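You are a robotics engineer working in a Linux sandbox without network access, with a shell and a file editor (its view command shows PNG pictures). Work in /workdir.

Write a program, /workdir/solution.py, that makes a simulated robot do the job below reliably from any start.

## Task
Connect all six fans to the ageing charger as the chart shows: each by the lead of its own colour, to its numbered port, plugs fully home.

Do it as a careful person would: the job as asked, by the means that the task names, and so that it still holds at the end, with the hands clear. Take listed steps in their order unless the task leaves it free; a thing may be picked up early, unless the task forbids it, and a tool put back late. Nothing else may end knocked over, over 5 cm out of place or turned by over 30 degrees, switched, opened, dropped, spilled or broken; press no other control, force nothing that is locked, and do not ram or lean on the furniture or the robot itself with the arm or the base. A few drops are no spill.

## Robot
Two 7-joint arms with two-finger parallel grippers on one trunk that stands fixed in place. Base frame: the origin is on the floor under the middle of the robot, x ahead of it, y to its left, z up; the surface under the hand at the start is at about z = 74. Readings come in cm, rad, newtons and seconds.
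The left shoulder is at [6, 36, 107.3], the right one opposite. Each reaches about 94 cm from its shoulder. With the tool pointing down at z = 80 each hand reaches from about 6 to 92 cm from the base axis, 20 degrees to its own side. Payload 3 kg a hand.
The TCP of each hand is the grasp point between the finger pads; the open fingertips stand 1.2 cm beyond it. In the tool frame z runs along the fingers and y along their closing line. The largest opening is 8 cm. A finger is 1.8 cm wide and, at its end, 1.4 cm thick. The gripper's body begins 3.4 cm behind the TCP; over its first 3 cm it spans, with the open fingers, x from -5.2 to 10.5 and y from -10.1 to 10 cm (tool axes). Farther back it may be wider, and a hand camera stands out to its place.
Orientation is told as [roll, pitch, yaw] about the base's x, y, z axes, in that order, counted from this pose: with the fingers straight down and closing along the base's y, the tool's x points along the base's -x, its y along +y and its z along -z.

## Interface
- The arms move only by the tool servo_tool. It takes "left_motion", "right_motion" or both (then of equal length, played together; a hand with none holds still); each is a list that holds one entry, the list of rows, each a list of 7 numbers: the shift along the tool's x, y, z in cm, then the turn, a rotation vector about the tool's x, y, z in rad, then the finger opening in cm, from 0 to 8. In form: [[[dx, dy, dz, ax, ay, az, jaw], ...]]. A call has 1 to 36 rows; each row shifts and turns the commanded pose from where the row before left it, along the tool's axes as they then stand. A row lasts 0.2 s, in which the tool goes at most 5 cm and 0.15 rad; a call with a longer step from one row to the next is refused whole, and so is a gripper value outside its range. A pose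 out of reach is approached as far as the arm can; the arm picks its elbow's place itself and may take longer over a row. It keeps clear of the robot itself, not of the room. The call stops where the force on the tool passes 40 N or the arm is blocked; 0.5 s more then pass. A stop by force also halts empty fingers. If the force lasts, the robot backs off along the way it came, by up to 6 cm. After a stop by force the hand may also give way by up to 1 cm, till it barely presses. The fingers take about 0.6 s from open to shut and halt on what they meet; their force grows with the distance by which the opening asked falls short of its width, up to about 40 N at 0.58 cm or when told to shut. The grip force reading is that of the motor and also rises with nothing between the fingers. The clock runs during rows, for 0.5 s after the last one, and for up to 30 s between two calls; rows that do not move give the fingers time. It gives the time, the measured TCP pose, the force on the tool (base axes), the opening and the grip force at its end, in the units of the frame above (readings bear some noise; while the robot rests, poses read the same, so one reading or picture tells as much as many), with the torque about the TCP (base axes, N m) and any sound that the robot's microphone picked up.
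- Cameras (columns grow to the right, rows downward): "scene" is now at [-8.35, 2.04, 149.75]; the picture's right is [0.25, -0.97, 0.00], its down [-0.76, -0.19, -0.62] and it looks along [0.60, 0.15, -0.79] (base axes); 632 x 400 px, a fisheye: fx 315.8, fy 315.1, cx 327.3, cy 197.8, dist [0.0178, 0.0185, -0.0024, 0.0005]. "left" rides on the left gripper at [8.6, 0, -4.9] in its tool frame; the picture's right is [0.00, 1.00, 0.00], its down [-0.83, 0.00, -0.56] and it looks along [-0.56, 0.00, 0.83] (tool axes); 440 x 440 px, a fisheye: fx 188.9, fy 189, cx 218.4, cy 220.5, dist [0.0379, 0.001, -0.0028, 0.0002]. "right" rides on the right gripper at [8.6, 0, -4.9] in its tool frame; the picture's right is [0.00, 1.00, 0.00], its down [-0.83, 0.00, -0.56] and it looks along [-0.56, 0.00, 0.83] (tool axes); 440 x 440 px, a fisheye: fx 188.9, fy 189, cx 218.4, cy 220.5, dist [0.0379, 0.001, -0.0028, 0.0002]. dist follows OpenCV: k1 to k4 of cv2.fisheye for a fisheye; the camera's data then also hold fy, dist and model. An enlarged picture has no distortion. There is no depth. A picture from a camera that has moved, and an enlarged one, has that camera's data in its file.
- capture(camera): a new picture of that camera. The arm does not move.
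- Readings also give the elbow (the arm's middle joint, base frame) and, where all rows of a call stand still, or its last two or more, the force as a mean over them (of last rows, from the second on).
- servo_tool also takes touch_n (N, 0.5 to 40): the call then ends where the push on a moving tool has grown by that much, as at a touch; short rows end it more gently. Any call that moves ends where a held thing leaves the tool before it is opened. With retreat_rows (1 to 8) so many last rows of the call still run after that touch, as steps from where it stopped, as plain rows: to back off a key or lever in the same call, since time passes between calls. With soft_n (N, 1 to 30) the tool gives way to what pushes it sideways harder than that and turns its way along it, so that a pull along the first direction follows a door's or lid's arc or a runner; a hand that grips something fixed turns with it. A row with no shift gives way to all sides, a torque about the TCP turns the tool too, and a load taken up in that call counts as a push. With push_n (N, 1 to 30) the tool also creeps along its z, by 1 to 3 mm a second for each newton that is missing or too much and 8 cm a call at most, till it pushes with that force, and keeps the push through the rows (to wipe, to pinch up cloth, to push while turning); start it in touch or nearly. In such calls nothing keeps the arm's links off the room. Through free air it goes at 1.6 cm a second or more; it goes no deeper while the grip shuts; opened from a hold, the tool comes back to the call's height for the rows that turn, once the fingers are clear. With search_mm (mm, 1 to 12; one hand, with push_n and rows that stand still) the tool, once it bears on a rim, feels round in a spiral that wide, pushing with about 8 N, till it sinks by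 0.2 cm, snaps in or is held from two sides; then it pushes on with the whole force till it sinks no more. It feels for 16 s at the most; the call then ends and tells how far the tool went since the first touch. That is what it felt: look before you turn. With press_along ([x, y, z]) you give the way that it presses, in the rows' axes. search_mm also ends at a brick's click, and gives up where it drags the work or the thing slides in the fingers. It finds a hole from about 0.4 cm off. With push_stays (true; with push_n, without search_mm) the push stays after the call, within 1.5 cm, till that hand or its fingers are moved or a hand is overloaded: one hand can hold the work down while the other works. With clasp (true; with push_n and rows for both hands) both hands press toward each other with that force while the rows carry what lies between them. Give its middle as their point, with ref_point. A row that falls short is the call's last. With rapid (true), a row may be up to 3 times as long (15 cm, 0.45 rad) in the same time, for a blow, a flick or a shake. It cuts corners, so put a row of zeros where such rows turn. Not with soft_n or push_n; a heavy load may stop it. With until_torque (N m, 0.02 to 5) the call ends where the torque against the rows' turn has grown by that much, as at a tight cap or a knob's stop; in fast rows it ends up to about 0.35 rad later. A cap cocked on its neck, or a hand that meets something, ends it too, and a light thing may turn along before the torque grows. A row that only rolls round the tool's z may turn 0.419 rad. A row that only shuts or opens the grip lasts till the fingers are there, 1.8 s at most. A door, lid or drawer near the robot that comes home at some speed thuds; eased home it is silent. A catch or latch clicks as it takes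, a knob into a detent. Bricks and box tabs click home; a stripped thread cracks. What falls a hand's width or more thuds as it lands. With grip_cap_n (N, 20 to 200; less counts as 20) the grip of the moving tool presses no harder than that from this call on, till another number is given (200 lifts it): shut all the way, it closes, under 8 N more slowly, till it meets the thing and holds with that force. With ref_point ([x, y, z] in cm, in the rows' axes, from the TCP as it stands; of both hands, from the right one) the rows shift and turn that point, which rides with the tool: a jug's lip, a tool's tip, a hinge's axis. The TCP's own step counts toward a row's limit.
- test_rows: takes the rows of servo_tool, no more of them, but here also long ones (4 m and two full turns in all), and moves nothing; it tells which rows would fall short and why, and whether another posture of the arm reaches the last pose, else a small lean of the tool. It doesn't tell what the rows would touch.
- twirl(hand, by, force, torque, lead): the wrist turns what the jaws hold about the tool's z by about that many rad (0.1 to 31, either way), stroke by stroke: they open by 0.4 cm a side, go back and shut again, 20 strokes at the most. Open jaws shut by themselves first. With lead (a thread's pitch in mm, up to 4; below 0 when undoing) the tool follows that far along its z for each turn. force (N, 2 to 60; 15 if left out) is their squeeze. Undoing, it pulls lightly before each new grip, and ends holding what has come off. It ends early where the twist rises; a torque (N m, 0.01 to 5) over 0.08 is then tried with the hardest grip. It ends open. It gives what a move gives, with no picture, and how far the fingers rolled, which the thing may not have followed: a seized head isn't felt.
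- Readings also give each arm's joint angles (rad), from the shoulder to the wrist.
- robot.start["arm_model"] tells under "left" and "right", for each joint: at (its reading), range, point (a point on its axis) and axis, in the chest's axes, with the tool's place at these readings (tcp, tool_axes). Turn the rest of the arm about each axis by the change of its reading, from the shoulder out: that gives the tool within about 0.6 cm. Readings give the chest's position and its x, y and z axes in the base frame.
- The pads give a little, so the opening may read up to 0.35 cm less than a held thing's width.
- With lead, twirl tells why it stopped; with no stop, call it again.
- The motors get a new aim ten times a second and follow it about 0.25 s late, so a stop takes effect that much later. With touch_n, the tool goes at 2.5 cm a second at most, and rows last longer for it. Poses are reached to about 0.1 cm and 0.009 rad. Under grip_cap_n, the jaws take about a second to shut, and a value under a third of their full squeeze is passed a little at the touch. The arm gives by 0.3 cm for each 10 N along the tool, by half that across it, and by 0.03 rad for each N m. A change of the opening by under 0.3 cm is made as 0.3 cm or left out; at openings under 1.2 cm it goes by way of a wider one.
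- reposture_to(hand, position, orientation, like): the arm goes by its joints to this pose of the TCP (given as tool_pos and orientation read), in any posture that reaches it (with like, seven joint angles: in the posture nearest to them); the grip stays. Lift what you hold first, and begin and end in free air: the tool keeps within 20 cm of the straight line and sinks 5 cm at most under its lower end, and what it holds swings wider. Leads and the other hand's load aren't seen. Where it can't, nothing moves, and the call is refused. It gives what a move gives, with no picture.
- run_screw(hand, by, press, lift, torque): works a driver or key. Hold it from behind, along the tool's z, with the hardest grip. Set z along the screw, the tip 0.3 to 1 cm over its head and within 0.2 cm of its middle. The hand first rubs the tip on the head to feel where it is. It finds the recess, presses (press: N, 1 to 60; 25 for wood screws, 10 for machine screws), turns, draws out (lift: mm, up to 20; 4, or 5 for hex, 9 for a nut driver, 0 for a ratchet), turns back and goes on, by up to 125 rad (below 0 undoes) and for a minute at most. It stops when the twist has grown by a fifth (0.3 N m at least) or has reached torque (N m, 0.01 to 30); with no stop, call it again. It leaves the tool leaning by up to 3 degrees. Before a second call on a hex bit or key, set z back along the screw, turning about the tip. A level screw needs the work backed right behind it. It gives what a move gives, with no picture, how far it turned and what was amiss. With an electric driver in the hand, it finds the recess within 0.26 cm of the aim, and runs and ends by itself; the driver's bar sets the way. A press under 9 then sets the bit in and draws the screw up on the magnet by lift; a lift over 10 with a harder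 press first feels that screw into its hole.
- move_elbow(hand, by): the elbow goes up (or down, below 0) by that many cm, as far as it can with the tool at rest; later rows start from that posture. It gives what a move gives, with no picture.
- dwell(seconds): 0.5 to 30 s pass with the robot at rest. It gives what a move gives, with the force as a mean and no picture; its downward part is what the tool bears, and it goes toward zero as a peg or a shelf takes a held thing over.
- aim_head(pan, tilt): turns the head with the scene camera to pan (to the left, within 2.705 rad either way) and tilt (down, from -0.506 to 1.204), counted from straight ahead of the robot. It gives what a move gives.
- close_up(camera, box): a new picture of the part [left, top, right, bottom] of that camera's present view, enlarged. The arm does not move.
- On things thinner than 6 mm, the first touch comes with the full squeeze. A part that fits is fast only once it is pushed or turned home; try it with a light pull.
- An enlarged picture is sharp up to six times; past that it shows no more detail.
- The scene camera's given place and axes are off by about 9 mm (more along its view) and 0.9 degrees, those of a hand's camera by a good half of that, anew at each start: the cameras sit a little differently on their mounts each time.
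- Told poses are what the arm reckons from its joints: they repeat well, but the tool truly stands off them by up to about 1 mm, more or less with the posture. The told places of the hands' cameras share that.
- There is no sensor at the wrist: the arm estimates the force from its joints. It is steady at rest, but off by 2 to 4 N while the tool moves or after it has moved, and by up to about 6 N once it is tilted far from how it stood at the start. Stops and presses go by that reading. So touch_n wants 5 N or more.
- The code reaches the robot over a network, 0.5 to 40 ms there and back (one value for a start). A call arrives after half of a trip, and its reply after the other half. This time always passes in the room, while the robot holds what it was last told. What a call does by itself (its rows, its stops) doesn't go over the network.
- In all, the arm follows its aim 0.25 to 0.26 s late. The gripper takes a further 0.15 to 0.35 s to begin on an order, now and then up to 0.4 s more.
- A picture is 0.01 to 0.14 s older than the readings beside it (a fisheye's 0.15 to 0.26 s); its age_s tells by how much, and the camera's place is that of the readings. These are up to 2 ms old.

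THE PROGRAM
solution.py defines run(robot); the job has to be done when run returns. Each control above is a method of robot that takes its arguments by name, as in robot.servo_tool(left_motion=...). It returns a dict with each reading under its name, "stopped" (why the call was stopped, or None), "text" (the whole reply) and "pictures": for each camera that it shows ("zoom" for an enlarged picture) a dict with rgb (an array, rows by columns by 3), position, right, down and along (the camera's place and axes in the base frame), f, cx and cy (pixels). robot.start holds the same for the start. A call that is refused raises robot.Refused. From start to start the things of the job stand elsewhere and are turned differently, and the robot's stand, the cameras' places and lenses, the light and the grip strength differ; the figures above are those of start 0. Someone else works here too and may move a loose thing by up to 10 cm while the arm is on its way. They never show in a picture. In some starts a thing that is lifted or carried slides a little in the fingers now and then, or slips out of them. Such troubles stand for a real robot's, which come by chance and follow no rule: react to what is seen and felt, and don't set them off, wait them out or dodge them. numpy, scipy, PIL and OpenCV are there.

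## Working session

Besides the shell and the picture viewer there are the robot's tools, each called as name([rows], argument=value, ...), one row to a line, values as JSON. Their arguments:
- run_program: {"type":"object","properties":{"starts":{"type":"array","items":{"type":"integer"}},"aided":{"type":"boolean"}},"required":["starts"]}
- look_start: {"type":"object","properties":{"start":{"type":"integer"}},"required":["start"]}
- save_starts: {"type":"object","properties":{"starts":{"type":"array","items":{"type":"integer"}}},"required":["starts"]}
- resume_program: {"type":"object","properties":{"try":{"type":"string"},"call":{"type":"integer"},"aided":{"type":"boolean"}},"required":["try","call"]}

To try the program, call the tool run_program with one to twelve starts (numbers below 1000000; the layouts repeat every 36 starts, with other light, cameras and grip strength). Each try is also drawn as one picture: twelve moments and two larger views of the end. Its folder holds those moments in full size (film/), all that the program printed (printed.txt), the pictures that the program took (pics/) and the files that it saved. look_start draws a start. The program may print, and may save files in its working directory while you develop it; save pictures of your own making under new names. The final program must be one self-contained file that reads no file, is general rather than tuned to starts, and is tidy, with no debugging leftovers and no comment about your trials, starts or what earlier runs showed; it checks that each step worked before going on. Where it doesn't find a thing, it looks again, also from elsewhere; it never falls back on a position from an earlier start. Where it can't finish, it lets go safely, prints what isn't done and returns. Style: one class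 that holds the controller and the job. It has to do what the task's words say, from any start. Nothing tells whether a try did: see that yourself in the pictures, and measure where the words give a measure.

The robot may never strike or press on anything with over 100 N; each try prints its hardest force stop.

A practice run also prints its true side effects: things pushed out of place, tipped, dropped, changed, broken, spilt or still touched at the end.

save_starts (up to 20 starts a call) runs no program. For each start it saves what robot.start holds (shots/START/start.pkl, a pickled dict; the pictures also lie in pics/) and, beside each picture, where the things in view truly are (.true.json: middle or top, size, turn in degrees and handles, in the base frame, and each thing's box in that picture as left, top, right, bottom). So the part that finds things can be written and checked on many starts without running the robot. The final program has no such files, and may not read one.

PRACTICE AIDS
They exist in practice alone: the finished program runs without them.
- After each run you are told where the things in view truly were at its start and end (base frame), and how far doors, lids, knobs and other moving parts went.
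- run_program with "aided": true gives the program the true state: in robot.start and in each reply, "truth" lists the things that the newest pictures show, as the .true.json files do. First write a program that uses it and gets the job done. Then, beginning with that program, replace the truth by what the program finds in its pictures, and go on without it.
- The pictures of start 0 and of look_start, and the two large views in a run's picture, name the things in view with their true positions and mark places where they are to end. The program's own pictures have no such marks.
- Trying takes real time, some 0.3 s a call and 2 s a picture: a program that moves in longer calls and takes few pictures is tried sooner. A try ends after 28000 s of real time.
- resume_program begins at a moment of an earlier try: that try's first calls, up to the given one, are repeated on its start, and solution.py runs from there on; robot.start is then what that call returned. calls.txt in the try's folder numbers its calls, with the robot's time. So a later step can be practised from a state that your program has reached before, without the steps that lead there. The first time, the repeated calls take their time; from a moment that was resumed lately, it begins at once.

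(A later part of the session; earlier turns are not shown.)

```bash
cd /workdir && cat src/30_find.py src/40_fit.py; cat lv.py; cat tmp/grips.py
```

```text
    # ---------------------------------------------------------------- loose plugs

    def tints(self, view):
        """Each pixel's brightness, and its colour as a departure from the table's grey."""
        rgb = cv2.GaussianBlur(view["rgb"].astype(np.float32), (0, 0), 0.7) * self.balance[view["camera"]]
        bright = rgb.mean(2)
        return bright, (rgb - bright[..., None]) / (bright[..., None] + 6)

    @staticmethod
    def hue_match(tint, lit, colour):
        way = np.array(LEAD_COLOURS[colour]) / np.mean(LEAD_COLOURS[colour]) - 1
        along = tint @ way / np.linalg.norm(way)
        across = np.sqrt(np.maximum((tint ** 2).sum(-1) - along ** 2, 0))
        share = along * lit / np.linalg.norm(way) / np.mean(LEAD_COLOURS[colour])
        match = np.clip((along - 1.5 * across - 0.06) / 0.1, 0, 1) * np.clip((share - 0.2) / 0.4, 0, 1)
        return match.astype(np.float32)

    def read_table(self, view):
        """Adds to a view of the table the masks of each lead's colour and of all that is not bare table."""
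        rows, columns = view["rgb"].shape[:2]
        pixels = grid(np.arange(4, rows, 8), np.arange(4, columns, 8))[..., ::-1]
        ahead = self.on_bench(self.on_plane(view, pixels, self.bench[:3, 3], self.bench[:3, 2]))[..., 0]
        bare = (ahead > -33) & (ahead < -0.5)
        coarse = cv2.blur(view["rgb"].astype(np.float32), (4, 4))[4::8, 4::8]
        grey = np.median(coarse[bare] if bare.any() else coarse.reshape(-1, 3), 0) + 1
        self.balance[view["camera"]] = grey.mean() / grey
        bright, tint = self.tints(view)
        table = ndimage.percentile_filter(np.where(bare, coarse.mean(2), grey.mean()), 40, size=25)
        lit = bright / (cv2.resize(table, (columns, rows)) + 1)
        strength = np.linalg.norm(tint, axis=2)
        view["masks"] = {colour: self.hue_match(tint, lit, colour) for colour in COLOURS if colour != "white"}
        view["masks"]["white"] = np.clip((lit - 1.25) / 0.35, 0, 1) * np.clip((0.24 - strength) / 0.08, 0, 1)
        view["clutter"] = np.maximum(np.clip((lit - 1.25) / 0.35, 0, 1), np.clip((strength - 0.12) / 0.1, 0, 1))
        return view

    def cover(self, view, plug, kind, margin, metal=False):
        """The pixels that a plug's body, or its metal, takes up."""
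        length, width, height = np.array(PLUG_SIZE[kind]) / 2 + margin
        span = [length - 2 * margin, length + METAL[kind]] if metal else [-length, length]
        corners = self.project(view, self.box(plug, span, [-width, width], [-height, height]))
        hull = cv2.convexHull(np.clip(corners, -3000, 3000).round().astype(np.int32))
        return cv2.fillConvexPoly(np.zeros(view["rgb"].shape[:2], np.uint8), hull, 1) > 0

    def labels(self, view, plug, key):
        """What each pixel shows: a lead (by its colour's index), the bare table, or the plug at that pose itself."""
        masks = np.array([view["masks"][colour] for colour in COLOURS])
        label = np.where(masks.max(0) > 0.5, masks.argmax(0), BARE)
        label[self.cover(view, plug, key[1], 0.1) & np.isin(label, [BARE, COLOURS.index(key[0])])] = ITSELF
        label[self.cover(view, plug, key[1], 0.1, metal=True) & (label == COLOURS.index("white"))] = ITSELF
        return label

    def loose_mask(self, view, colour):
        """The mask of a lead without its seated plugs; undecided where another lead may hide it."""
        mask = np.maximum(view["masks"][colour], 0.45 * np.max([view["masks"][other] for other in COLOURS], 0))
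        for kind in ENDS:
            if (colour, kind) in self.seated:
                mask[self.cover(view, self.home((colour, kind)), kind, 0.4)] = 0
        return mask

    def top_view(self, views, layer, frame, xs, ys):
        """The mean of a mask of several views, laid out on a plane; below zero where none sees it."""
        points = placed(frame, grid(xs, ys, [0.0])[:, :, 0])
        layers = np.array([self.seen_at(view, points, layer(view), np.nan) for view in views])
        count = np.isfinite(layers).sum(0)
        return np.where(count > 0, np.nansum(layers, 0) / np.maximum(count, 1), -1).astype(np.float32)

    @staticmethod
    def stencil(kind, yaw, cell):
        length, width, _ = PLUG_SIZE[kind]
        span = np.arange(-int(3.2 / cell), int(3.2 / cell) + 1) * cell
        x, y, _ = np.moveaxis(placed(pose(yaw=-yaw), grid(span, span, [0.0])[:, :, 0]), -1, 0)
        beyond = np.maximum(np.abs(x) - length / 2, np.abs(y) - width / 2)
        body = np.clip(0.5 - beyond / cell, 0, 1)
        tail = (x < -length / 2) & (x > -length / 2 - 1.6) & (np.abs(y) < 0.25)
        nose = (x > length / 2 + METAL[kind] + 0.2) & (x < 3.1) & (np.abs(y) < 0.3)
        margin = (1 - body) * (beyond < 0.45) * (np.abs(y) > np.where(x < 0, 0.4, width / 2))
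        parts = (0.8, body), (0.2, tail), (-0.8, margin), (-0.2, nose)
        return sum(weight * part / part.sum() for weight, part in parts).astype(np.float32)

    def spot_plugs(self, views, colour, kinds, xs, ys, height=0.5):
        """The likeliest poses of these ends of a lead, within a patch of the bench's table."""
        cell, frame = xs[1] - xs[0], self.bench @ pose(z=height)
        mask = np.maximum(self.top_view(views, lambda view: self.loose_mask(view, colour), frame, xs, ys), 0)
        mask[xs > -0.4] = 0
        yaws = np.radians(np.arange(-180, 180, 8))
        scores = np.array([[cv2.filter2D(mask, -1, self.stencil(kind, yaw, cell), borderType=cv2.BORDER_CONSTANT)
                            for yaw in yaws] for kind in kinds])
        spots = placed(frame, grid(xs, ys, [0.0])[:, :, 0])

        def near(point, radius):
            return np.linalg.norm((spots - point)[..., :2], axis=2) < radius

        best, blobs = scores.max(1) - 0.5, []
        for point in itertools.chain(*(self.missed[colour, kind] for kind in kinds)):
            best[:, near(point, 3.5)] *= 0.3
        while len(blobs) < len(kinds) and best.max() > 0:
            middle = spots[np.unravel_index(best.max(0).argmax(), mask.shape)]
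            peaks = [np.unravel_index(np.where(near(middle, 0.6), layer, -2).argmax(), mask.shape) for layer in best]
            blobs.append([(best[index, i, j], frame @ pose(xs[i], ys[j], yaw=yaws[scores[index, :, i, j].argmax()]))
                          for index, (i, j) in enumerate(peaks)])
            _, plug = max(blobs[-1], key=lambda blob: blob[0])
            best[:, near(middle, 1.8) | near(placed(plug, [-2.4, 0, 0]), 1.1)] = -1
        if not blobs:
            return {}
        pairs = zip(*linear_sum_assignment([[-score for score, _ in blob] for blob in blobs]))
        return {(colour, kinds[index]): blobs[blob][index][1] for blob, index in pairs}

    def loose_ends(self, colour):
        return [kind for kind in ENDS if (colour, kind) not in self.seated]

    def hover(self, hand, point):
        """Brings the hand's camera over a point, with the fingers well above the bench."""
        eye = self.on_bench(point)
        target = self.bench @ pose(min(eye[0], -5), *eye[1:], pitch=-0.1) @ pose(*-self.mount[hand][:3, 3])
        self.travel(hand, self.within_reach(hand, target), SAFE_HEIGHT)

    def look_over(self, hand):
        """Views of the table on the hand's side, from high up."""
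        self.use(hand)
        self.hover(hand, placed(self.bench, [-17, 17 * SIDE[hand], 30]))
        patches = [self.box(self.bench, [-31, -15, 0], np.add(y, [-15, 0, 15]) * SIDE[hand], [0]) for y in (3, 30)]
        return [self.read_table(self.close_up(hand, patch)) for patch in patches]

    def map_leads(self, views):
        xs, ys = np.arange(-32, 0, 0.15), np.arange(-48, 48, 0.15)
        for colour in filter(self.loose_ends, COLOURS):
            self.plugs.update(self.spot_plugs(views, colour, self.loose_ends(colour), xs, ys))

    def look_at(self, hand, plug, offset, half, scale=1.0):
        """A close view of the table round a plug, from an offset along and across it."""
        spot = pose(*plug[:2, 3], TABLE_Z, yaw=np.clip(angles(plug)[2], -0.6, 0.6))
        self.hover(hand, placed(spot, np.multiply([*offset, 15], scale)))
        middle, span = pose(*placed(levelled(plug, 0.5), [-1.5, 0, 0])), [-half * scale, half * scale]
        return self.read_table(self.close_up(hand, self.box(middle, span, span, [0])))

    def look_round(self, hand, plug, scale=1.0):
        offsets = (-2, 0), (-8, 7.5), (-8, -7.5)
        return [self.look_at(hand, plug, offset, 5.3 * scale ** 0.5, scale) for offset in offsets]

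    def spot_near(self, view, key, half):
        middle = self.on_bench(self.plugs[key][:3, 3])
        span = np.arange(-half, half, 0.1 if half < 8 else 0.15)
        found = self.spot_plugs([view], key[0], self.loose_ends(key[0]), middle[0] + span, middle[1] + span)
        self.plugs.update(found)
        return key in found

    def home_in(self, key, scale):
        """Follows a plug with the camera, from the side where it is hidden; returns whether it is where expected."""
        for aside in (4, -4, 0):
            hand, expected = self.choose_hand(key), self.plugs[key]
            self.use(hand)
            seen = (self.spot_near(self.look_at(hand, expected, (-2, 0), 7, scale), key, 7.5)
                    or self.spot_near(self.look_at(hand, expected, (-3.5, aside), 12, 1.3), key, 16))
            self.note("home in", seen, self.on_bench(self.plugs[key][:3, 3]))
            if seen and np.linalg.norm((self.plugs[key] - expected)[:2, 3]) < 2.5:
                return True
        return False

    def inspect(self, key):
        """Looks at a plug from three places, from farther off if it was missed before; returns the views, or None."""
        scale = (1.0, 1.45, 1.2, 1.7)[len(self.missed[key]) % 4]
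        if self.home_in(key, scale):
            views = self.look_round(self.active, self.plugs[key], scale)
            self.plugs[key], share = self.fit_lying(views, self.plugs[key], key)
            self.note("inspect", key, self.active, share, self.on_bench(self.plugs[key][:3, 3]), angles(self.plugs[key]))
            if share > 0.45:
                self.missed[key].clear()
                return views
        self.missed[key].append(self.plugs.pop(key)[:3, 3])
        return None

    # ---------------------------------------------------------------- a plug's exact pose

    @staticmethod
    def shells(kind):
        """Points on the plug's rounded body, on its sleeve, and round the cable that leaves it."""
        half = np.array(PLUG_SIZE[kind]) / 2
        ways = grid(*[np.linspace(0, 1, 4)] * 3).reshape(-1, 3)
        ways = ways[ways.max(1) == 1]
        corner = half - ROUNDING + ROUNDING * ways / np.linalg.norm(ways, axis=1, keepdims=True)
        body = np.concatenate([corner * signs for signs in itertools.product((1, -1), repeat=3)])
        ring = np.array([[0, np.cos(turn), np.sin(turn)] for turn in np.linspace(0, 2 * np.pi, 24, endpoint=False)])
        sleeve, cable = (np.concatenate([ring * radius - [half[0] + back, 0, 0] for back, radius in ends])
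                         for ends in (((0, 0.3), (0.8, 0.24)), ((0.75, 0.27), (3, 0.7))))
        return body, sleeve, cable

    def outline(self, view, plug, kind):
        """Points of the plug, in its own axes, that lie on its outline in a view, and the outline's normals."""
        shells = self.shells(kind)
        pixels = [self.project(view, placed(plug, shell)).astype(np.float32) for shell in shells]
        hulls = [cv2.convexHull(spots, returnPoints=False)[:, 0] for spots in pixels]
        points, normals = [], []
        for part, count in ((0, 80), (1, 24)):
            ring = np.append(hulls[part], hulls[part][0])
            others = [pixels[other][hulls[other]] for other in range(len(shells)) if other != part]
            edges = np.diff(pixels[part][ring], axis=0)
            run = np.append(0, np.cumsum(np.linalg.norm(edges, axis=1)))
            for at in np.linspace(0, run[-1], count, endpoint=False):
                point = [np.interp(at, run, axis) for axis in shells[part][ring].T]
                spot = tuple(float(np.interp(at, run, axis)) for axis in pixels[part][ring].T)
                if all(cv2.pointPolygonTest(other, spot, True) < -3 for other in others):
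                    edge = edges[np.searchsorted(run, at, "right") - 1]
                    points.append(point)
                    normals.append(np.array([edge[1], -edge[0]]) / np.linalg.norm(edge))
        return np.array(points), np.array(normals)

    def likeness(self, view, plug, key):
        """How much each pixel looks like the plug that is near this pose; None if nothing there has its colour."""
        colour, kind = key
        bright, tint = self.tints(view)
        core = self.box(plug, *(np.linspace(-0.45, 0.45, 7) * size for size in PLUG_SIZE[kind]))
        pixels = self.project(view, core)[None]
        brights, tints = self.sample(bright, pixels)[0], self.sample(tint, pixels)[0]
        if colour == "white":
            own = (np.linalg.norm(tints, axis=1) < 0.22) & (brights > 0.75 * np.percentile(brights, 85))
        else:
            own = self.hue_match(tints, 3.0, colour) > 0.5
        if own.mean() < 0.15:
            return None
        level, usual = np.median(brights[own]), np.median(tints[own], 0)
        if colour == "white":
            return np.exp(-((tint - usual) ** 2).sum(2) / 0.2 ** 2) * np.clip((bright / level - 0.42) / 0.45, 0, 1)
        strength = np.linalg.norm(usual)
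        along = tint @ usual / strength
        across = np.maximum((tint ** 2).sum(2) - along ** 2, 0)
        return (np.exp(-across / (0.1 + 0.08 * strength) ** 2) * np.clip((along / strength - 0.3) / 0.5, 0, 1)
                * np.clip(bright / level / 0.3, 0, 1)).astype(np.float32)

    def edges(self, view, like, plug, kind, reach, hidden):
        """Pairs points of the plug's outline with the edges that the view shows within reach of them."""
        points, normals = self.outline(view, plug, kind)
        shown = ~hidden(placed(plug, points)) if hidden else np.ones(len(points), bool)
        points, normals = points[shown], normals[shown]
        pixels = self.project(view, placed(plug, points))
        scale = view["f"] / placed(inverse(view["pose"]), plug[:3, 3])[2]
        steps = np.arange(-reach * scale - 3, reach * scale + 3, 0.25)
        lines = pixels[:, None] + normals[:, None] * steps[:, None]
        colours = self.sample(view["rgb"].astype(np.float32), lines)
        slope = np.linalg.norm(ndimage.gaussian_filter1d(colours, 4, axis=1, order=1), axis=2)
        inside = self.sample(like, lines)
        fall = np.nan_to_num(np.clip(inside[:, :-24] - inside[:, 24:], 0, 1))
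        score = slope[:, 12:-12] * np.minimum(fall, 0.5) * np.exp(-(steps[12:-12] / scale / reach) ** 2)
        rows, best = np.arange(len(points)), score.argmax(1)
        clear = fall[rows, best] > 0.15
        return points[clear], normals[clear] / scale, lines[rows, best + 12][clear], len(points)

    def fit_plug(self, views, likes, plug, kind, trust, hidden=None, pivot=0.0):
        """Fits the plug's outline to the views; returns its pose and the share of the outline that is borne out."""
        def moved(values):
            return plug @ pose(x=pivot) @ pose(*values) @ pose(x=-pivot)

        def gaps(values):
            return np.concatenate([((self.project(view, placed(moved(values), points)) - pixels) * normals).sum(1)
                                   for view, (points, normals, pixels, _) in zip(views, found)])

        def misses(values):
            scaled = gaps(values) / (reach / 4)
            return np.append(np.sign(scaled) * np.sqrt(np.log1p(scaled ** 2)), values / trust)

        values = np.zeros(6)
        for reach in (0.4, 0.3, 0.2, 0.12, 0.08):
            found = [self.edges(view, like, moved(values), kind, reach, hidden) for view, like in zip(views, likes)]
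            values = least_squares(misses, values, x_scale="jac", ftol=1e-4).x
        return moved(values), (np.abs(gaps(values)) < 0.04).sum() / max(1, sum(count for *_, count in found))

    def rough_fit(self, views, guess, key):
        """Shifts a plug's pose, along the first view's ray and sideways, to where all views show its colour."""
        core = grid(*(np.linspace(-0.45, 0.45, 5) * size for size in PLUG_SIZE[key[1]])).reshape(-1, 3)
        masks = [np.interp(self.loose_mask(view, key[0]), [0, 0.4, 1], [-1.5, 0.8, 1]).astype(np.float32)
                 for view in views]

        def likeliest(guesses):
            points = np.array([placed(guess, core) for guess in guesses])
            score = sum(self.seen_at(view, points, mask).mean(1) for view, mask in zip(views, masks))
            return guesses[(score - 0.4 * np.abs(np.array(guesses)[:, 2, 0])).argmax()]

        for rises in (np.arange(-0.15, 9, 0.25), np.arange(-0.45, 0.46, 0.15)):
            ray = views[0]["pose"][:3, 3] - guess[:3, 3]
            guess = likeliest([pose(*ray / ray[2] * rise + guess[:3, 3], *angles(guess) + [0, pitch, 0])
                               for rise in rises for pitch in (0, 0.25, -0.25, 0.5, -0.5)])
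            level = levelled(guess, guess[2, 3] - TABLE_Z)
            guess = likeliest([pose(*placed(level, [x, y, 0]), *angles(guess) + [0, 0, yaw])
                               for x in (0, 0.25, -0.25, 0.5, -0.5, 1, -1) for y in (0, 0.2, -0.2, 0.4, -0.4)
                               for yaw in (0, 0.15, -0.15, 0.3, -0.3)])
        return guess

    def fit_lying(self, views, rough, key):
        """The pose of a loose plug from several views, and the share of its outline that they bear out."""
        best = rough, 0.0
        for roll, yaw in ((0, 0), (0, np.pi), (0.8, 0), (-0.8, 0), (1.5, 0), (1.5, np.pi)):
            guess = self.rough_fit(views, rough @ pose(roll=roll, yaw=yaw), key)
            likes = [self.likeness(view, guess, key) for view in views]
            if any(like is None for like in likes):
                continue
            for view, like in zip(views, likes):
                like[~np.isin(self.labels(view, guess, key), [BARE, ITSELF, COLOURS.index(key[0])])] = np.nan
            plug, share = self.fit_plug(views, likes, guess, key[1], [1, 1, 1, 0.3, 0.3, 0.3])
            if share > best[1] + 0.03:
                best = plug @ pose(roll=np.pi * (plug[2, 2] < 0)), share
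            if best[1] > (0.9 if best[0][2, 3] < TABLE_Z + PLUG_SIZE[key[1]][2] / 2 + 0.12 else 0.98):
                break
        return best
import pickle,glob,numpy as np,importlib,sys
from dev import montage
def load(run):
    import devjob
    d=pickle.load(open(f'runs/{run}/log.pkl','rb'))
    j=devjob.Dev.__new__(devjob.Dev); j.__dict__.update(d)
    return j
def views(j,tag,cam=None): return [v for v in j.log if v['tag'].startswith(tag) and cam in (None,v['camera'])]
import json,cv2
def truth(s):
    th={}
    for f in glob.glob(f'shots/{s}/pics/*.true.json'):
        for t in json.load(open(f))['things']: th[t['name']]=t
    return th
def draw(j,v,plug,kind,like=None):
    im=v['rgb'].copy() if like is None else np.dstack([(np.clip(like,0,1)*255).astype(np.uint8)]*3).copy()
    from devjob import placed
    pts,n=j.outline(v,plug,kind)
    for p in j.project(v,placed(plug,pts)): cv2.circle(im,(int(round(p[0]*16)),int(round(p[1]*16))),12,(255,0,0),-1,cv2.LINE_AA,4)
    return im
import glob,re,sys,collections
rows=[]
for d in sorted(glob.glob('runs/0*_start*')):
    n=int(d[5:8])
    if n not in (37,38,42,44,45,61,68,70) and n<72: continue
    try: t=open(d+'/notes.txt').read()
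    except: continue
    for part in t.split('=====')[1:]:
        gs=re.findall(r"#(\d+) grip \(np.float64\(([\d.]+)\), ([-\d.]+), np.float64\(([-\d.]+)\), np.float64\(([\d.]+)\), (np.True_|False|np.False_|True), array\(\[(.*?)\]",part)
        if not gs: continue
        c,cost,along,tip,op,direct,ang=gs[-1]
        took=re.search(r"took ([\d.]+)",part)
        first=part.split(' seat ')[0]
        ok='snap' in first or ('push' in first and ' lay ' not in first)
        rows.append((float(cost),d[5:],c,part.split(')')[0][2:],float(along),float(tip),'True' in direct,took and float(took.group(1)),ok,'LIMIT' in part,ang))
print(len(rows))
import numpy as np
for direct in (True,False):
    for lo,hi in ((0,.3),(.3,1),(1,2),(2,2.5),(2.5,3),(3,4),(4,5),(5,7),(7,99)):
        s=[r for r in rows if r[6]==direct and lo<=r[0]<hi]
        if s: print(direct,lo,hi,len(s),'no take',sum(r[7] is None for r in s),'seated',sum(r[8] for r in s),'limit',sum(r[9] for r in s))
for r in sorted(rows):
    if (r[6] and r[0]>1.5) or r[9]: print(r)
print('cable holds')
for r in sorted(rows,key=lambda r:r[5]):
    if r[4]<-2 and (r[7] is None or r[5]>0.5): print(r)
print(sum(r[4]<-2 for r in rows))
print('streaks')
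by=collections.defaultdict(list)
for r in sorted(rows,key=lambda r:(r[1],int(r[2]))): by[r[1],r[3]].append('S' if r[8] else 'x' if r[7] is None else 'd' if r[6] else 'L')
for k,v in by.items():
    if len(v)>3: print(k,''.join(v))
```

```bash
cd /workdir && grep -n "" runs/070_start69/notes.txt | awk '$2 ~ /^#(25[0-9]|26[0-9]|27[0-9]|28[0-9])$/' | cut -c1-220 | head -50; echo; grep -n "" runs/070_start105/notes.txt | awk '$2 ~ /^#(28[0-9]|29[0-9]|3[0-9][0-9]|4[0-9][0-9])$/' | grep -v " step " | cut -c1-220 | head -90
```

```text
156:327 #250 step 0.6 [ 0.136  0.004 -0.027] 0.011 [-14.1   1.3   0.5] True
157:327 #250 push [np.float64(0.13612247337556876), np.float64(14.09980075378571)] [ 0.136  0.004 -0.027] [-14.1   1.3   0.5] snap
158:330 #254 pads [0. 0.]
159:330 #254 ===== ('yellow', 'wide') 130.41 139.7
160:332 #256 home in True [-12.945  15.354   0.5  ]
161:339 #262 inspect ('yellow', 'wide') left 0.884 [-12.832  15.36    0.411] [-0.005  0.01  -0.579]
162:339 #262 grip (np.float64(2.85), -1.8, np.float64(0.13), np.float64(2.4), np.True_, array([ 0.005,  0.   , -0.   ]))
163:339 #262 entry None
164:346 #265 down [ 0.007  0.029 -0.016] [0.019 0.086 0.021]
165:348 #266 took 1.54 [ 1.772  0.002 -0.84 ]
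166:348 #266 unhook -0.0
167:348 #267 stopped stopped in row 2 ( LIMIT None
168:348 #267 lay [-14.331  16.341   1.401] -0.579
169:352 #269 fell short left [0.705 0.773 1.1  ] [ 0.009 -0.033  0.01 ] [-0.4  1.2 -1.4]
170:357 #274 pads [0. 0.]
171:357 #274 ===== ('yellow', 'wide') 135.02 139.69
172:359 #276 home in True [-7.325 19.255  0.5  ]
173:361 #278 home in True [-7.625 19.155  0.5  ]
174:368 #284 inspect ('yellow', 'wide') left 1.0 [-7.684 19.266  0.803] [1.551 0.003 0.251]
175:368 #284 topple -1.0 -0.238 [(np.True_, False), (np.True_, True)]
176:368 #284 grip (np.float64(2.0), -0.5, np.float64(0.12), np.float64(1.63), False, array([-1.551,  0.   ,  0.   ]))
177:372 #286 anchor [-24.25  24.  ] 18.0 True
178:372 #286 entry [0. 0.]

177:360 #283 pads [0. 0.]
178:360 #283 ===== ('yellow', 'wide') 130.08 139.7
179:362 #285 home in True [-12.944  15.365   0.5  ]
180:369 #291 inspect ('yellow', 'wide') left 0.871 [-12.866  15.341   0.432] [-0.056  0.016 -0.57 ]
181:369 #291 grip (np.float64(2.76), -1.8, np.float64(0.13), np.float64(2.44), np.True_, array([ 0.056,  0.   , -0.   ]))
182:369 #291 entry None
183:376 #294 down [ 0.019  0.045 -0.056] [-0.007  0.071 -0.064]
184:377 #295 took 1.51 [ 1.81   0.004 -0.806]
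185:377 #295 unhook -0.0
186:383 #299 held 0.919 1.51 [ 1.905 -0.108 -0.793] [ 0.    -0.016 -0.072] prior [ 1.81   0.004 -0.806] [-0.    -0.003  0.004]
187:383 #299 mouth [-0.   -0.01  0.04]
195:392 #307 push [np.float64(-0.4117169794839705), np.float64(21.80519965253089)] [ 0.041  0.013 -0.08 ] [-17.1   2.6   0.7] snap
196:397 #312 pads [0. 0.]
197:397 #312 ===== ('green', 'narrow') 126.6 139.7
198:400 #314 home in True [-1.828  7.881  0.5  ]
199:402 #316 home in True [-1.828  8.181  0.5  ]
200:408 #322 inspect ('green', 'narrow') left 1.0 [-1.918  8.184  1.149] [-0.952  0.409  1.285]
201:408 #322 topple -1.0 -0.336 [(False, True), (False, True)]
202:408 #322 grip (np.float64(4.13), -5.0, np.float64(3.48), np.float64(1.4), False, array([ 0.972, -0.336, -0.268]))
203:412 #324 anchor [-9.5  -4.75] 18.0 True
204:412 #324 entry [1. 1.]
205:424 #331 stopped stopped in row 2 ( touch 7
206:424 #331 down [ 0.261 -0.27   0.094] [0.228 0.22  0.436]
207:429 #336 pads [0.142 0.   ]
208:434 #339 pads [0.021 0.   ]
209:440 #342 pads [0.002 0.   ]
210:444 #346 seat ('blue', 'narrow') 1.0 [ 0.032 -0.032  0.06 ] [-0.    -0.017  0.002]
211:444 #346 seat ('yellow', 'narrow') 1.0 [ 0.032 -0.025  0.004] [-0.006  0.001  0.003]
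212:449 #350 seat ('white', 'wide') 0.99 [-0.097 -0.06   0.093] [0.071 0.035 0.163]
213:459 #355 seat ('pink', 'wide') 1.0 [-0.019 -0.008 -0.049] [-0.036 -0.004  0.093]
214:459 #355 seat ('yellow', 'wide') 1.0 [0.04  0.018 0.025] [-0.012 -0.004  0.008]
215:459 #355 seat ('purple', 'wide') 0.99 [ 0.009 -0.016 -0.022] [-0.023  0.015  0.068]
216:464 #359 seat ('white', 'narrow') 1.0 [ 0.039  0.079 -0.032] [ 0.006 -0.019 -0.007]
217:464 #359 seat ('purple', 'narrow') 1.0 [ 0.043 -0.016  0.057] [ 0.044 -0.055 -0.033]
218:464 #359 seat ('pink', 'narrow') 1.0 [ 0.021 -0.052  0.008] [-0.031 -0.029  0.024]
219:464 #359 ===== ('green', 'narrow') 139.79 128.9
220:471 #362 home in True [-1.618  7.184  0.5  ]
221:477 #368 inspect ('green', 'narrow') left 0.995 [-1.83   7.163  1.186] [-1.028  0.468  1.178]
222:477 #368 topple -1.0 -0.293 [(False, True), (False, True)]
223:477 #368 grip (np.float64(4.36), -4.0, np.float64(3.14), np.float64(1.4), False, array([ 1.071, -0.276, -0.385]))
224:481 #370 anchor [-10.  -5.] 18.0 True
225:481 #370 entry [ 0.5 -0. ]
226:492 #377 down [-0.057 -0.02  -0.001] [ 0.058 -0.072  0.211]
227:496 #382 pads [0.121 0.   ]
228:501 #385 pads [0. 0.]
229:505 #389 seat ('blue', 'narrow') 1.0 [ 0.027 -0.054  0.065] [ 0.003 -0.016  0.   ]
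230:505 #389 seat ('yellow', 'narrow') 1.0 [ 0.028 -0.044  0.034] [-0.005 -0.006  0.003]
231:510 #393 seat ('white', 'wide') 0.972 [-0.131 -0.061  0.059] [ 0.06  -0.046  0.206]
232:520 #398 seat ('pink', 'wide') 1.0 [-0.016 -0.016 -0.086] [-0.026 -0.003  0.094]
233:520 #398 seat ('yellow', 'wide') 1.0 [ 0.046  0.023 -0.029] [-0.016 -0.002  0.004]
234:520 #398 seat ('purple', 'wide') 1.0 [-0.005 -0.006  0.029] [ 0.061 -0.016  0.079]
235:524 #402 seat ('white', 'narrow') 1.0 [ 0.046  0.071 -0.049] [-0.011 -0.012 -0.005]
236:524 #402 seat ('purple', 'narrow') 1.0 [ 0.078 -0.014  0.022] [ 0.031 -0.045 -0.027]
237:524 #402 seat ('pink', 'narrow') 1.0 [ 0.016 -0.068 -0.001] [-0.039 -0.028  0.02 ]
238:524 #402 ===== ('green', 'narrow') 139.8 128.8
239:532 #405 home in True [-2.13   6.763  0.5  ]
240:538 #411 inspect ('green', 'narrow') left 1.0 [-2.258  6.72   1.065] [-1.167  0.349  1.089]
241:538 #411 topple -1.0 -0.255 [(False, True), (False, True)]
242:538 #411 grip (np.float64(5.23), -6.0, np.float64(3.49), np.float64(1.4), False, array([ 1.161, -0.383, -0.216]))
243:542 #413 anchor [-12.    -5.25] 18.0 True
244:542 #413 entry [0.  0.5]
245:552 #420 down [-0.11   0.092 -0.127] [ 0.009 -0.049  0.187]
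246:557 #425 pads [0.123 0.   ]
247:562 #428 pads [0. 0.]
248:567 #432 seat ('blue', 'narrow') 1.0 [ 0.03  -0.042  0.06 ] [ 0.018 -0.022 -0.003]
249:567 #432 seat ('yellow', 'narrow') 1.0 [ 0.034 -0.032 -0.011] [-0.015  0.002  0.002]
250:572 #436 seat ('white', 'wide') 0.982 [-0.247 -0.049  0.025] [ 0.073 -0.121  0.173]
251:581 #441 seat ('pink', 'wide') 1.0 [-0.016 -0.009 -0.116] [-0.02  -0.009  0.091]
252:581 #441 seat ('yellow', 'wide') 1.0 [ 0.035  0.035 -0.082] [-0.024 -0.069 -0.006]
253:581 #441 seat ('purple', 'wide') 1.0 [ 0.005 -0.021 -0.067] [-0.02   0.     0.072]
254:586 #445 seat ('white', 'narrow') 1.0 [0.008 0.089 0.01 ] [-0.024 -0.007 -0.002]
255:586 #445 seat ('purple', 'narrow') 1.0 [ 0.035 -0.025  0.063] [ 0.037 -0.031 -0.025]
256:586 #445 seat ('pink', 'narrow') 1.0 [-0.013 -0.037  0.048] [-0.028 -0.018  0.016]
257:586 #445 ===== ('green', 'narrow') 139.8 128.69
258:593 #448 home in True [-2.458  7.32   0.5  ]
259:600 #454 inspect ('green', 'narrow') left 1.0 [-2.578  7.229  1.022] [-1.058  0.345  1.234]
260:600 #454 topple -1.0 -0.345 [(False, True), (False, True)]
261:600 #454 grip (np.float64(8.44), -6.0, np.float64(3.22), np.float64(1.68), False, array([ 1.076, -0.231, -0.269]))
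262:603 #456 anchor [-19.75   6.25] 18.0 True
263:603 #456 entry [-1.5  0. ]
264:614 #463 stopped stopped in row 2 ( touch 7
265:614 #463 down [ 0.59   0.127 -0.09 ] [-0.306  0.528  0.6  ]
266:619 #467 pads [0.216 0.   ]
267:624 #470 pads [0. 0.]
268:629 #474 seat ('blue', 'narrow') 1.0 [ 0.032 -0.022  0.046] [ 0.01  -0.021 -0.001]
269:629 #474 seat ('yellow', 'narrow') 1.0 [ 0.031 -0.022 -0.003] [ 0.004 -0.006  0.001]
270:634 #478 seat ('white', 'wide') 1.0 [-0.072 -0.045  0.099] [0.039 0.065 0.136]
271:643 #483 seat ('pink', 'wide') 1.0 [-0.016  0.001 -0.041] [-0.025 -0.005  0.093]
272:643 #483 seat ('yellow', 'wide') 1.0 [0.024 0.025 0.01 ] [-0.03  -0.069 -0.012]
273:643 #483 seat ('purple', 'wide') 1.0 [-0.002  0.014  0.052] [ 0.058 -0.011  0.077]
```

```bash
cd /workdir && python3 tmp/grips.py | head -90; cat mv.py brief.py mkfinal.py
```

```text
1339
True 0 0.3 869 no take 6 seated 850 limit 0
True 0.3 1 110 no take 0 seated 106 limit 0
True 1 2 33 no take 1 seated 26 limit 0
True 2 2.5 8 no take 0 seated 6 limit 0
True 2.5 3 9 no take 0 seated 7 limit 2
True 3 4 3 no take 1 seated 2 limit 0
True 4 5 6 no take 4 seated 1 limit 1
True 5 7 1 no take 1 seated 0 limit 0
False 2 2.5 122 no take 6 seated 0 limit 1
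False 2.5 3 57 no take 4 seated 0 limit 0
False 3 4 57 no take 4 seated 0 limit 0
False 4 5 51 no take 19 seated 0 limit 0
False 5 7 9 no take 4 seated 0 limit 0
False 7 99 4 no take 2 seated 0 limit 0
(1.56, '045_start366', '229', "'white', 'wide'", -1.8, 0.3, True, 1.5, True, False, ' 0.038, -0.   , -0.   ')
(1.62, '038_start42', '229', "'white', 'wide'", -1.8, 0.27, True, 1.48, True, False, ' 0.056, -0.05 , -0.003')
(1.67, '045_start378', '119', "'pink', 'wide'", -1.8, 0.13, True, 1.5, True, False, '-0.03,  0.  , -0.  ')
(1.73, '038_start72', '236', "'pink', 'wide'", -1.8, 0.37, True, 1.48, True, False, '0.009, 0.   , 0.   ')
(1.75, '070_start70', '359', "'purple', 'wide'", -1.4, 1.36, True, 1.51, True, False, '-0.526,  0.005,  0.322')
(1.76, '037_start43', '276', "'white', 'wide'", -1.8, 0.13, True, 1.49, True, False, ' 0.01,  0.  , -0.  ')
(1.76, '044_start18', '119', "'pink', 'wide'", -1.8, 0.13, True, 1.49, True, False, '-0.008,  0.   ,  0.   ')
(1.78, '061_start406', '146', "'white', 'narrow'", -1.2, 0.4, True, 1.1, False, False, ' 0.057,  0.   , -0.   ')
(1.86, '037_start43', '64', "'white', 'narrow'", -1.2, 0.42, True, None, False, False, '-0.032, -0.046,  0.001')
(1.9, '037_start38', '86', "'white', 'narrow'", -1.55, 0.13, True, 1.1, True, False, ' 0.034,  0.   , -0.   ')
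(1.9, '061_start442', '851', "'purple', 'narrow'", -1.55, 1.0, True, 0.61, False, False, ' 0.103,  0.   , -0.   ')
(1.97, '038_start82', '788', "'purple', 'narrow'", -0.1, 0.39, True, 1.26, False, False, ' 0.512,  0.   , -0.   ')
(1.97, '061_start442', '882', "'purple', 'narrow'", -0.1, 0.67, True, 0.61, False, False, ' 0.077,  0.   , -0.   ')
(2.01, '042_start154', '491', "'pink', 'wide'", -0.5, 0.89, False, None, False, True, ' 0.572, -0.371, -0.23 ')
(2.04, '045_start379', '87', "'blue', 'narrow'", -1.2, 0.43, True, 1.08, True, False, '-0.069,  0.   ,  0.   ')
(2.07, '044_start21', '202', "'pink', 'wide'", -1.8, 0.14, True, 1.46, True, False, '-0.001,  0.   ,  0.   ')
(2.16, '042_start125', '304', "'blue', 'narrow'", -1.55, 0.12, True, 1.09, True, False, ' 0.023,  0.   , -0.   ')
(2.2, '044_start23', '102', "'green', 'narrow'", -1.55, 0.12, True, 1.1, False, False, ' 0.017, -0.005,  0.3  ')
(2.2, '045_start383', '256', "'green', 'narrow'", -1.55, 0.12, True, 1.11, False, False, '-0.103,  0.032,  0.298')
(2.25, '061_start413', '151', "'blue', 'wide'", -1.8, 0.13, True, 1.49, True, False, '-0.025,  0.   , -0.   ')
(2.27, '061_start407', '206', "'blue', 'wide'", -1.8, 0.13, True, 1.48, True, False, '-0.029,  0.   ,  0.   ')
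(2.33, '061_start449', '151', "'blue', 'wide'", -1.8, 0.13, True, 1.48, True, False, ' 0.003,  0.   , -0.   ')
(2.51, '068_start521', '151', "'blue', 'wide'", -1.8, 0.13, True, 1.49, True, False, '-0.034,  0.   ,  0.   ')
(2.6, '045_start377', '283', "'purple', 'narrow'", -0.1, 0.7, True, 0.25, False, True, '-0.419, -0.077,  0.197')
(2.64, '042_start125', '405', "'purple', 'wide'", -1.4, 0.43, True, 1.48, True, False, ' 0.009,  0.002, -0.3  ')
(2.68, '042_start181', '208', "'white', 'wide'", -1.8, 0.13, True, 1.47, True, False, '-0.071,  0.   ,  0.   ')
(2.68, '045_start373', '257', "'yellow', 'wide'", -1.8, 0.13, True, 1.5, True, False, '-0.034,  0.   , -0.   ')
(2.71, '068_start515', '206', "'blue', 'wide'", -1.8, 0.13, True, 1.47, True, False, '-0.032,  0.   , -0.   ')
(2.76, '045_start377', '148', "'blue', 'wide'", -1.8, 0.13, True, 1.51, True, False, '-0.046,  0.   , -0.   ')
(2.76, '070_start105', '291', "'yellow', 'wide'", -1.8, 0.13, True, 1.51, True, False, ' 0.056,  0.   , -0.   ')
(2.85, '070_start69', '262', "'yellow', 'wide'", -1.8, 0.13, True, 1.54, False, True, ' 0.005,  0.   , -0.   ')
(3.13, '045_start377', '358', "'purple', 'wide'", -1.1, 0.84, True, 1.51, True, False, ' 0.022,  0.   , -0.   ')
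(3.26, '044_start19', '97', "'blue', 'narrow'", -0.1, 0.43, True, 1.08, True, False, ' 0.109,  0.   , -0.   ')
(3.6, '068_start521', '264', "'purple', 'narrow'", -0.1, 0.42, True, None, False, False, ' 0.034, -0.043, -0.001')
(4.05, '068_start523', '194', "'blue', 'wide'", -1.8, 0.13, True, 0.4, False, True, '0.031, 0.   , 0.   ')
(4.12, '061_start413', '264', "'purple', 'narrow'", -0.4, 0.42, True, None, False, False, ' 0.008, -0.   ,  0.   ')
(4.21, '061_start451', '119', "'blue', 'wide'", -0.7, 0.12, True, 1.48, True, False, ' 0.002,  0.   , -0.   ')
(4.76, '068_start557', '228', "'purple', 'narrow'", -0.4, 0.43, True, None, False, False, '-0.001,  0.   ,  0.   ')
(4.83, '038_start53', '224', "'purple', 'narrow'", -0.4, 0.42, True, None, False, False, '-0.105,  0.   ,  0.   ')
(4.83, '042_start125', '224', "'purple', 'narrow'", -0.4, 0.43, True, None, False, False, '-0.039,  0.   , -0.   ')
(6.2, '042_start125', '266', "'purple', 'narrow'", -1.55, 0.13, True, None, False, False, '-0.04,  0.  ,  0.  ')
cable holds
(4.45, '037_start46', '280', "'green', 'wide'", -3.0, 0.05, False, None, False, False, ' 0.027,  0.004, -0.845')
(4.1, '038_start52', '256', "'yellow', 'wide'", -3.0, 0.05, False, None, False, False, '-0.005, -0.02 , -0.646')
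(4.99, '038_start53', '244', "'purple', 'narrow'", -7.0, 0.05, False, None, False, False, ' 0.046, -0.017,  0.238')
(3.69, '038_start82', '257', "'pink', 'wide'", -4.0, 0.05, False, None, False, False, ' 0.029,  0.001, -0.06 ')
(4.99, '042_start125', '244', "'purple', 'narrow'", -7.0, 0.05, False, None, False, False, '-0.033,  0.001,  0.282')
(6.8, '042_start125', '285', "'purple', 'narrow'", -4.0, 0.05, False, None, False, False, '-0.046, -0.005, -0.007')
(4.45, '042_start154', '281', "'green', 'wide'", -3.0, 0.05, False, None, False, False, '-0.007, -0.031, -0.885')
(4.45, '045_start379', '363', "'yellow', 'wide'", -3.0, 0.05, False, None, False, False, '-0.008, -0.021, -0.824')
(4.99, '061_start413', '283', "'purple', 'narrow'", -7.0, 0.05, False, None, False, False, '-0.06 ,  0.006,  0.189')
(4.45, '061_start478', '283', "'green', 'wide'", -3.0, 0.05, False, None, False, False, ' 0.026,  0.006, -0.846')
(3.69, '061_start478', '430', "'pink', 'wide'", -4.0, 0.05, False, None, False, False, '-0.007, -0.009, -0.084')
(4.45, '068_start514', '283', "'green', 'wide'", -3.0, 0.05, False, None, False, False, '-0.016, -0.038, -0.892')
(3.68, '068_start523', '100', "'green', 'wide'", -3.0, 0.05, False, None, False, False, ' 0.014, -0.004, -0.277')
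(4.13, '068_start523', '118', "'green', 'wide'", -5.0, 0.05, False, None, False, False, '-0.001, -0.006,  0.16 ')
(4.45, '068_start586', '285', "'green', 'wide'", -3.0, 0.05, False, None, False, False, '-0.023, -0.052, -0.892')
(4.45, '068_start622', '287', "'green', 'wide'", -3.0, 0.05, False, None, False, False, ' 0.021,  0.01 , -0.886')
(4.45, '068_start658', '285', "'green', 'wide'", -3.0, 0.05, False, None, False, False, ' 0.011,  0.   , -0.843')
(3.68, '037_start41', '506', "'pink', 'wide'", -3.0, 0.49, False, None, False, False, ' 0.017, -0.136, -0.312')
(3.43, '045_start370', '185', "'pink', 'narrow'", -3.0, 0.61, False, 0.24, False, False, '-1.328, -0.065,  0.078')
(3.47, '070_start105', '559', "'blue', 'wide'", -3.0, 0.78, False, 0.14, False, False, ' 0.004, -0.189, -0.148')
(4.98, '045_start379', '846', "'yellow', 'wide'", -6.0, 0.83, False, 0.16, False, False, ' 0.005, -0.072, -0.434')
(3.47, '070_start69', '472', "'blue', 'wide'", -3.0, 1.1, False, 0.2, False, False, ' 0.026, -0.244, -0.175')
(5.41, '045_start379', '686', "'yellow', 'wide'", -7.0, 1.43, False, 0.24, False, False, ' 0.122, -0.075, -0.943')
(5.23, '061_start478', '364', "'green', 'wide'", -4.0, 1.64, False, None, False, False, ' 0.067, -0.556, -1.296')
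(4.98, '061_start478', '341', "'green', 'wide'", -6.0, 2.13, False, None, False, False, '-0.002, -0.589, -1.197')
(8.55, '070_start105', '530', "'green', 'narrow'", -4.0, 2.27, False, None, False, False, ' 1.038,  0.601, -0.611')
(4.98, '068_start658', '384', "'green', 'wide'", -6.0, 2.28, False, None, False, False, ' 0.025, -0.064,  1.283')
(3.26, '042_start154', '540', "'pink', 'wide'", -3.0, 2.46, False, 0.31, False, False, ' 0.464, -0.463, -0.056')
(10.52, '070_start105', '697', "'green', 'narrow'", -7.0, 2.88, False, 0.2, False, False, ' 0.925,  0.216, -0.404')
(4.36, '070_start105', '368', "'green', 'narrow'", -4.0, 3.14, False, None, False, False, ' 1.071, -0.276, -0.385')
(8.44, '070_start105', '454', "'green', 'narrow'", -6.0, 3.22, False, None, False, False, ' 1.076, -0.231, -0.269')
(6.33, '070_start105', '644', "'green', 'narrow'", -7.0, 3.23, False, None, False, False, ' 1.113, -0.488, -0.025')
(4.13, '070_start105', '322', "'green', 'narrow'", -5.0, 3.48, False, None, False, False, ' 0.972, -0.336, -0.268')
# mv.py run size cols call,call,... | tagprefix[:slice]
import sys,pickle,numpy as np,cv2,glob,os
from PIL import Image
run,size,cols,sel=sys.argv[1],int(sys.argv[2]),int(sys.argv[3]),sys.argv[4]
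if '_' not in run: run=sorted(glob.glob(f'runs/*_start{run}'))[-1][5:]
calls=[l.split() for l in open(f'runs/{run}/calls.txt')]
pics=sorted(glob.glob(f'runs/{run}/pics/*.png'),key=lambda f:int(os.path.basename(f).split('_')[0]))
pics=[f for f in pics if not os.path.basename(f).startswith('000')]
shots=[int(c[0]) for c in calls if c[3] in('close_up','capture')]
by=dict(zip(shots[-len(pics):],pics))
want=[]
for s in sel.split(','):
    if '-' in s: a,b=map(int,s.split('-')); want+=[c for c in by if a<=c<=b]
    else: want.append(max(c for c in by if c<=int(s)))
ims=[]
for c in want:
    im=np.array(Image.open(by[c]).convert('RGB')); k=size/max(im.shape[:2])
    im=cv2.resize(im,None,fx=k,fy=k,interpolation=cv2.INTER_AREA if k<1 else cv2.INTER_CUBIC)
    cv2.putText(im,str(c),(4,14),0,0.5,(255,255,0),1,cv2.LINE_AA); ims.append(im)
from dev import montage
montage(ims,'tmp/m.png',cols=cols); print(run,want,len(shots),len(pics))
# brief.py run : one line per attempt
import sys,re,glob
ALL='-a' in sys.argv
def show(cur):
    t=' '.join(cur)
    if t and (ALL or re.search(r'FAIL|\+|lay|\[|seat|NOMOUTH|down',t) or not t.endswith('ok')): print(t)
for run in [a for a in sys.argv[1:] if a!='-a']:
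    if '_' not in run: run=sorted(glob.glob(f'runs/*_start{run}'))[-1][5:]
    print('##',run); cur=[]
    def num(t): return [float(x) for x in re.findall(r"-?\d+\.\d*(?:e-?\d+)?",t)]
    def f(t,idx,d=2):
        v=num(t); return ' '.join(f"{v[i]:.{d}f}" for i in idx if i<len(v))
    for l in open(f'runs/{run}/notes.txt'):
        w=l.split()
        if len(w)<3 or not w[1].startswith('#'): continue
        k=w[2]; rest=' '.join(w[3:]).replace('np.float64','').replace('np.','')
        if k=='=====':
            show(cur)
            cur=[w[1],re.sub(r"[(),'\d.]",'',rest).strip().replace('narrow','N').replace('wide','W')]
        elif k=='inspect': cur.append(f"{w[5][0].upper()} s{f(rest,[0])} @{f(rest,[1,2,3],1)} rpy {f(rest,[4,5,6],1)}")
        elif k=='grip': cur.append(f"| g {f(rest,[0,1,2],1)}{'' if 'True' in rest else ' INDIRECT'}"+(f" skew{f(rest,[6],1)}" if len(num(rest))>6 and abs(num(rest)[6])>.1 else ''))
        elif k=='entry': cur+=[] if rest=='None' else [f"entry {f(rest,[0,1],1)}"]
        elif k=='down': cur+=[f"down {f(rest,[3,4,5])}"] if max(abs(x) for x in num(rest)[3:])>0.12 else []
        elif k=='took': cur.append(f"w{f(rest,[0])}")
        elif k=='held': cur.append(f"| h s{f(rest,[0])} {f(rest,[2,4])} rpy {f(rest,[5,6,7])}")
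        elif k=='mouth': cur+=['NOMOUTH'] if rest=='None' else []
        elif k=='push': cur.append((f"{f(rest,[2])}{' snap' if 'snap' in rest else ''}]" if cur[-1].startswith('[press') and not cur[-1].endswith(']') else f"| p {f(rest,[0,2])} {f(rest,[1],0)}N "+('ok' if 'snap' in rest else 'FAIL')))
        elif k=='pressing': cur.append(f"[press {w[3][2:5]}{w[4][1]}")
        elif k=='step': pass
        elif k=='pads': cur+=[f'[PADS {f(rest,[0,1])}]'] if max(num(rest)[:2])>0.03 else []
        elif k=='unhook': cur+=[f'unhook{f(rest,[0],1)}'] if abs(num(rest)[0])>0.1 else []
        elif k=='press': cur.append(f"[press {w[3][2:5]}{w[4][1]} {f(rest,[0])}{' snap' if 'snap' in rest else ''}]")
        elif k=='harder': cur.append('+')
        elif k=='anchor': cur.append(f"anchor {f(rest,[0,1,2],0)}{' tangled' if 'True' in rest else ''}")
        elif k=='lay': cur.append(f"| lay {f(rest,[0,1,3],1)}")
        elif k=='seat':
            v=num(rest)
            if v[0]<0.7 or abs(v[1])>0.14 or max(abs(v[5]),abs(v[6]))>0.125: cur.append(f"\n     {w[1]} seat {w[3][2:-2]} {w[4][1]} s{f(rest,[0,1,2,3,5,6])}")
        elif k in('calibrate','fans'): pass
        else: cur.append(f"[{w[1]} {k} {rest[:70]}]".replace('stopped stopped in','stop'))
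    show(cur)
import re, ast, subprocess, glob
text = "".join(open(f).read() for f in sorted(glob.glob("src/*.py")))
lines = [l for l in text.split("\n") if not re.match(r"\s*self\.note\(", l)]
text = "\n".join(lines).rstrip("\n") + "\n\n\ndef run(robot):\n    ChargerJob(robot).run()\n"
tree = ast.parse(text)
open("final.py", "w").write(text)
assert "note" not in re.sub(r"notes those", "", text)
# unused locals, constants, methods, attributes
for fn in ast.walk(tree):
    if isinstance(fn, ast.FunctionDef):
        stores = {n.id for n in ast.walk(fn) if isinstance(n, ast.Name) and isinstance(n.ctx, ast.Store)} | {a.arg for a in fn.args.args}
        loads = {n.id for n in ast.walk(fn) if isinstance(n, ast.Name) and isinstance(n.ctx, ast.Load)}
        if stores - loads - {"_"}: print(fn.name, "unused", stores - loads - {"_"})
        if fn.name not in ("__init__",) and len(re.findall(r"\b" + fn.name + r"\b", text)) < 2: print("method unused", fn.name)
for name in set(re.findall(r"\b[A-Z][A-Z_]{2,}\b", text)):
    if len(re.findall(r"\b" + name + r"\b", text)) < 2: print("const", name)
for name in set(re.findall(r"self\.(\w+)", text)):
    if len(re.findall(r"self\." + name + r"\b", text)) < 2 and f"def {name}(" not in text: print("attr", name)
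print(len(text.split("\n")), "lines; longest", max(map(len, text.split("\n"))), "; over 130:", sum(len(l) > 130 for l in text.split("\n")))
```

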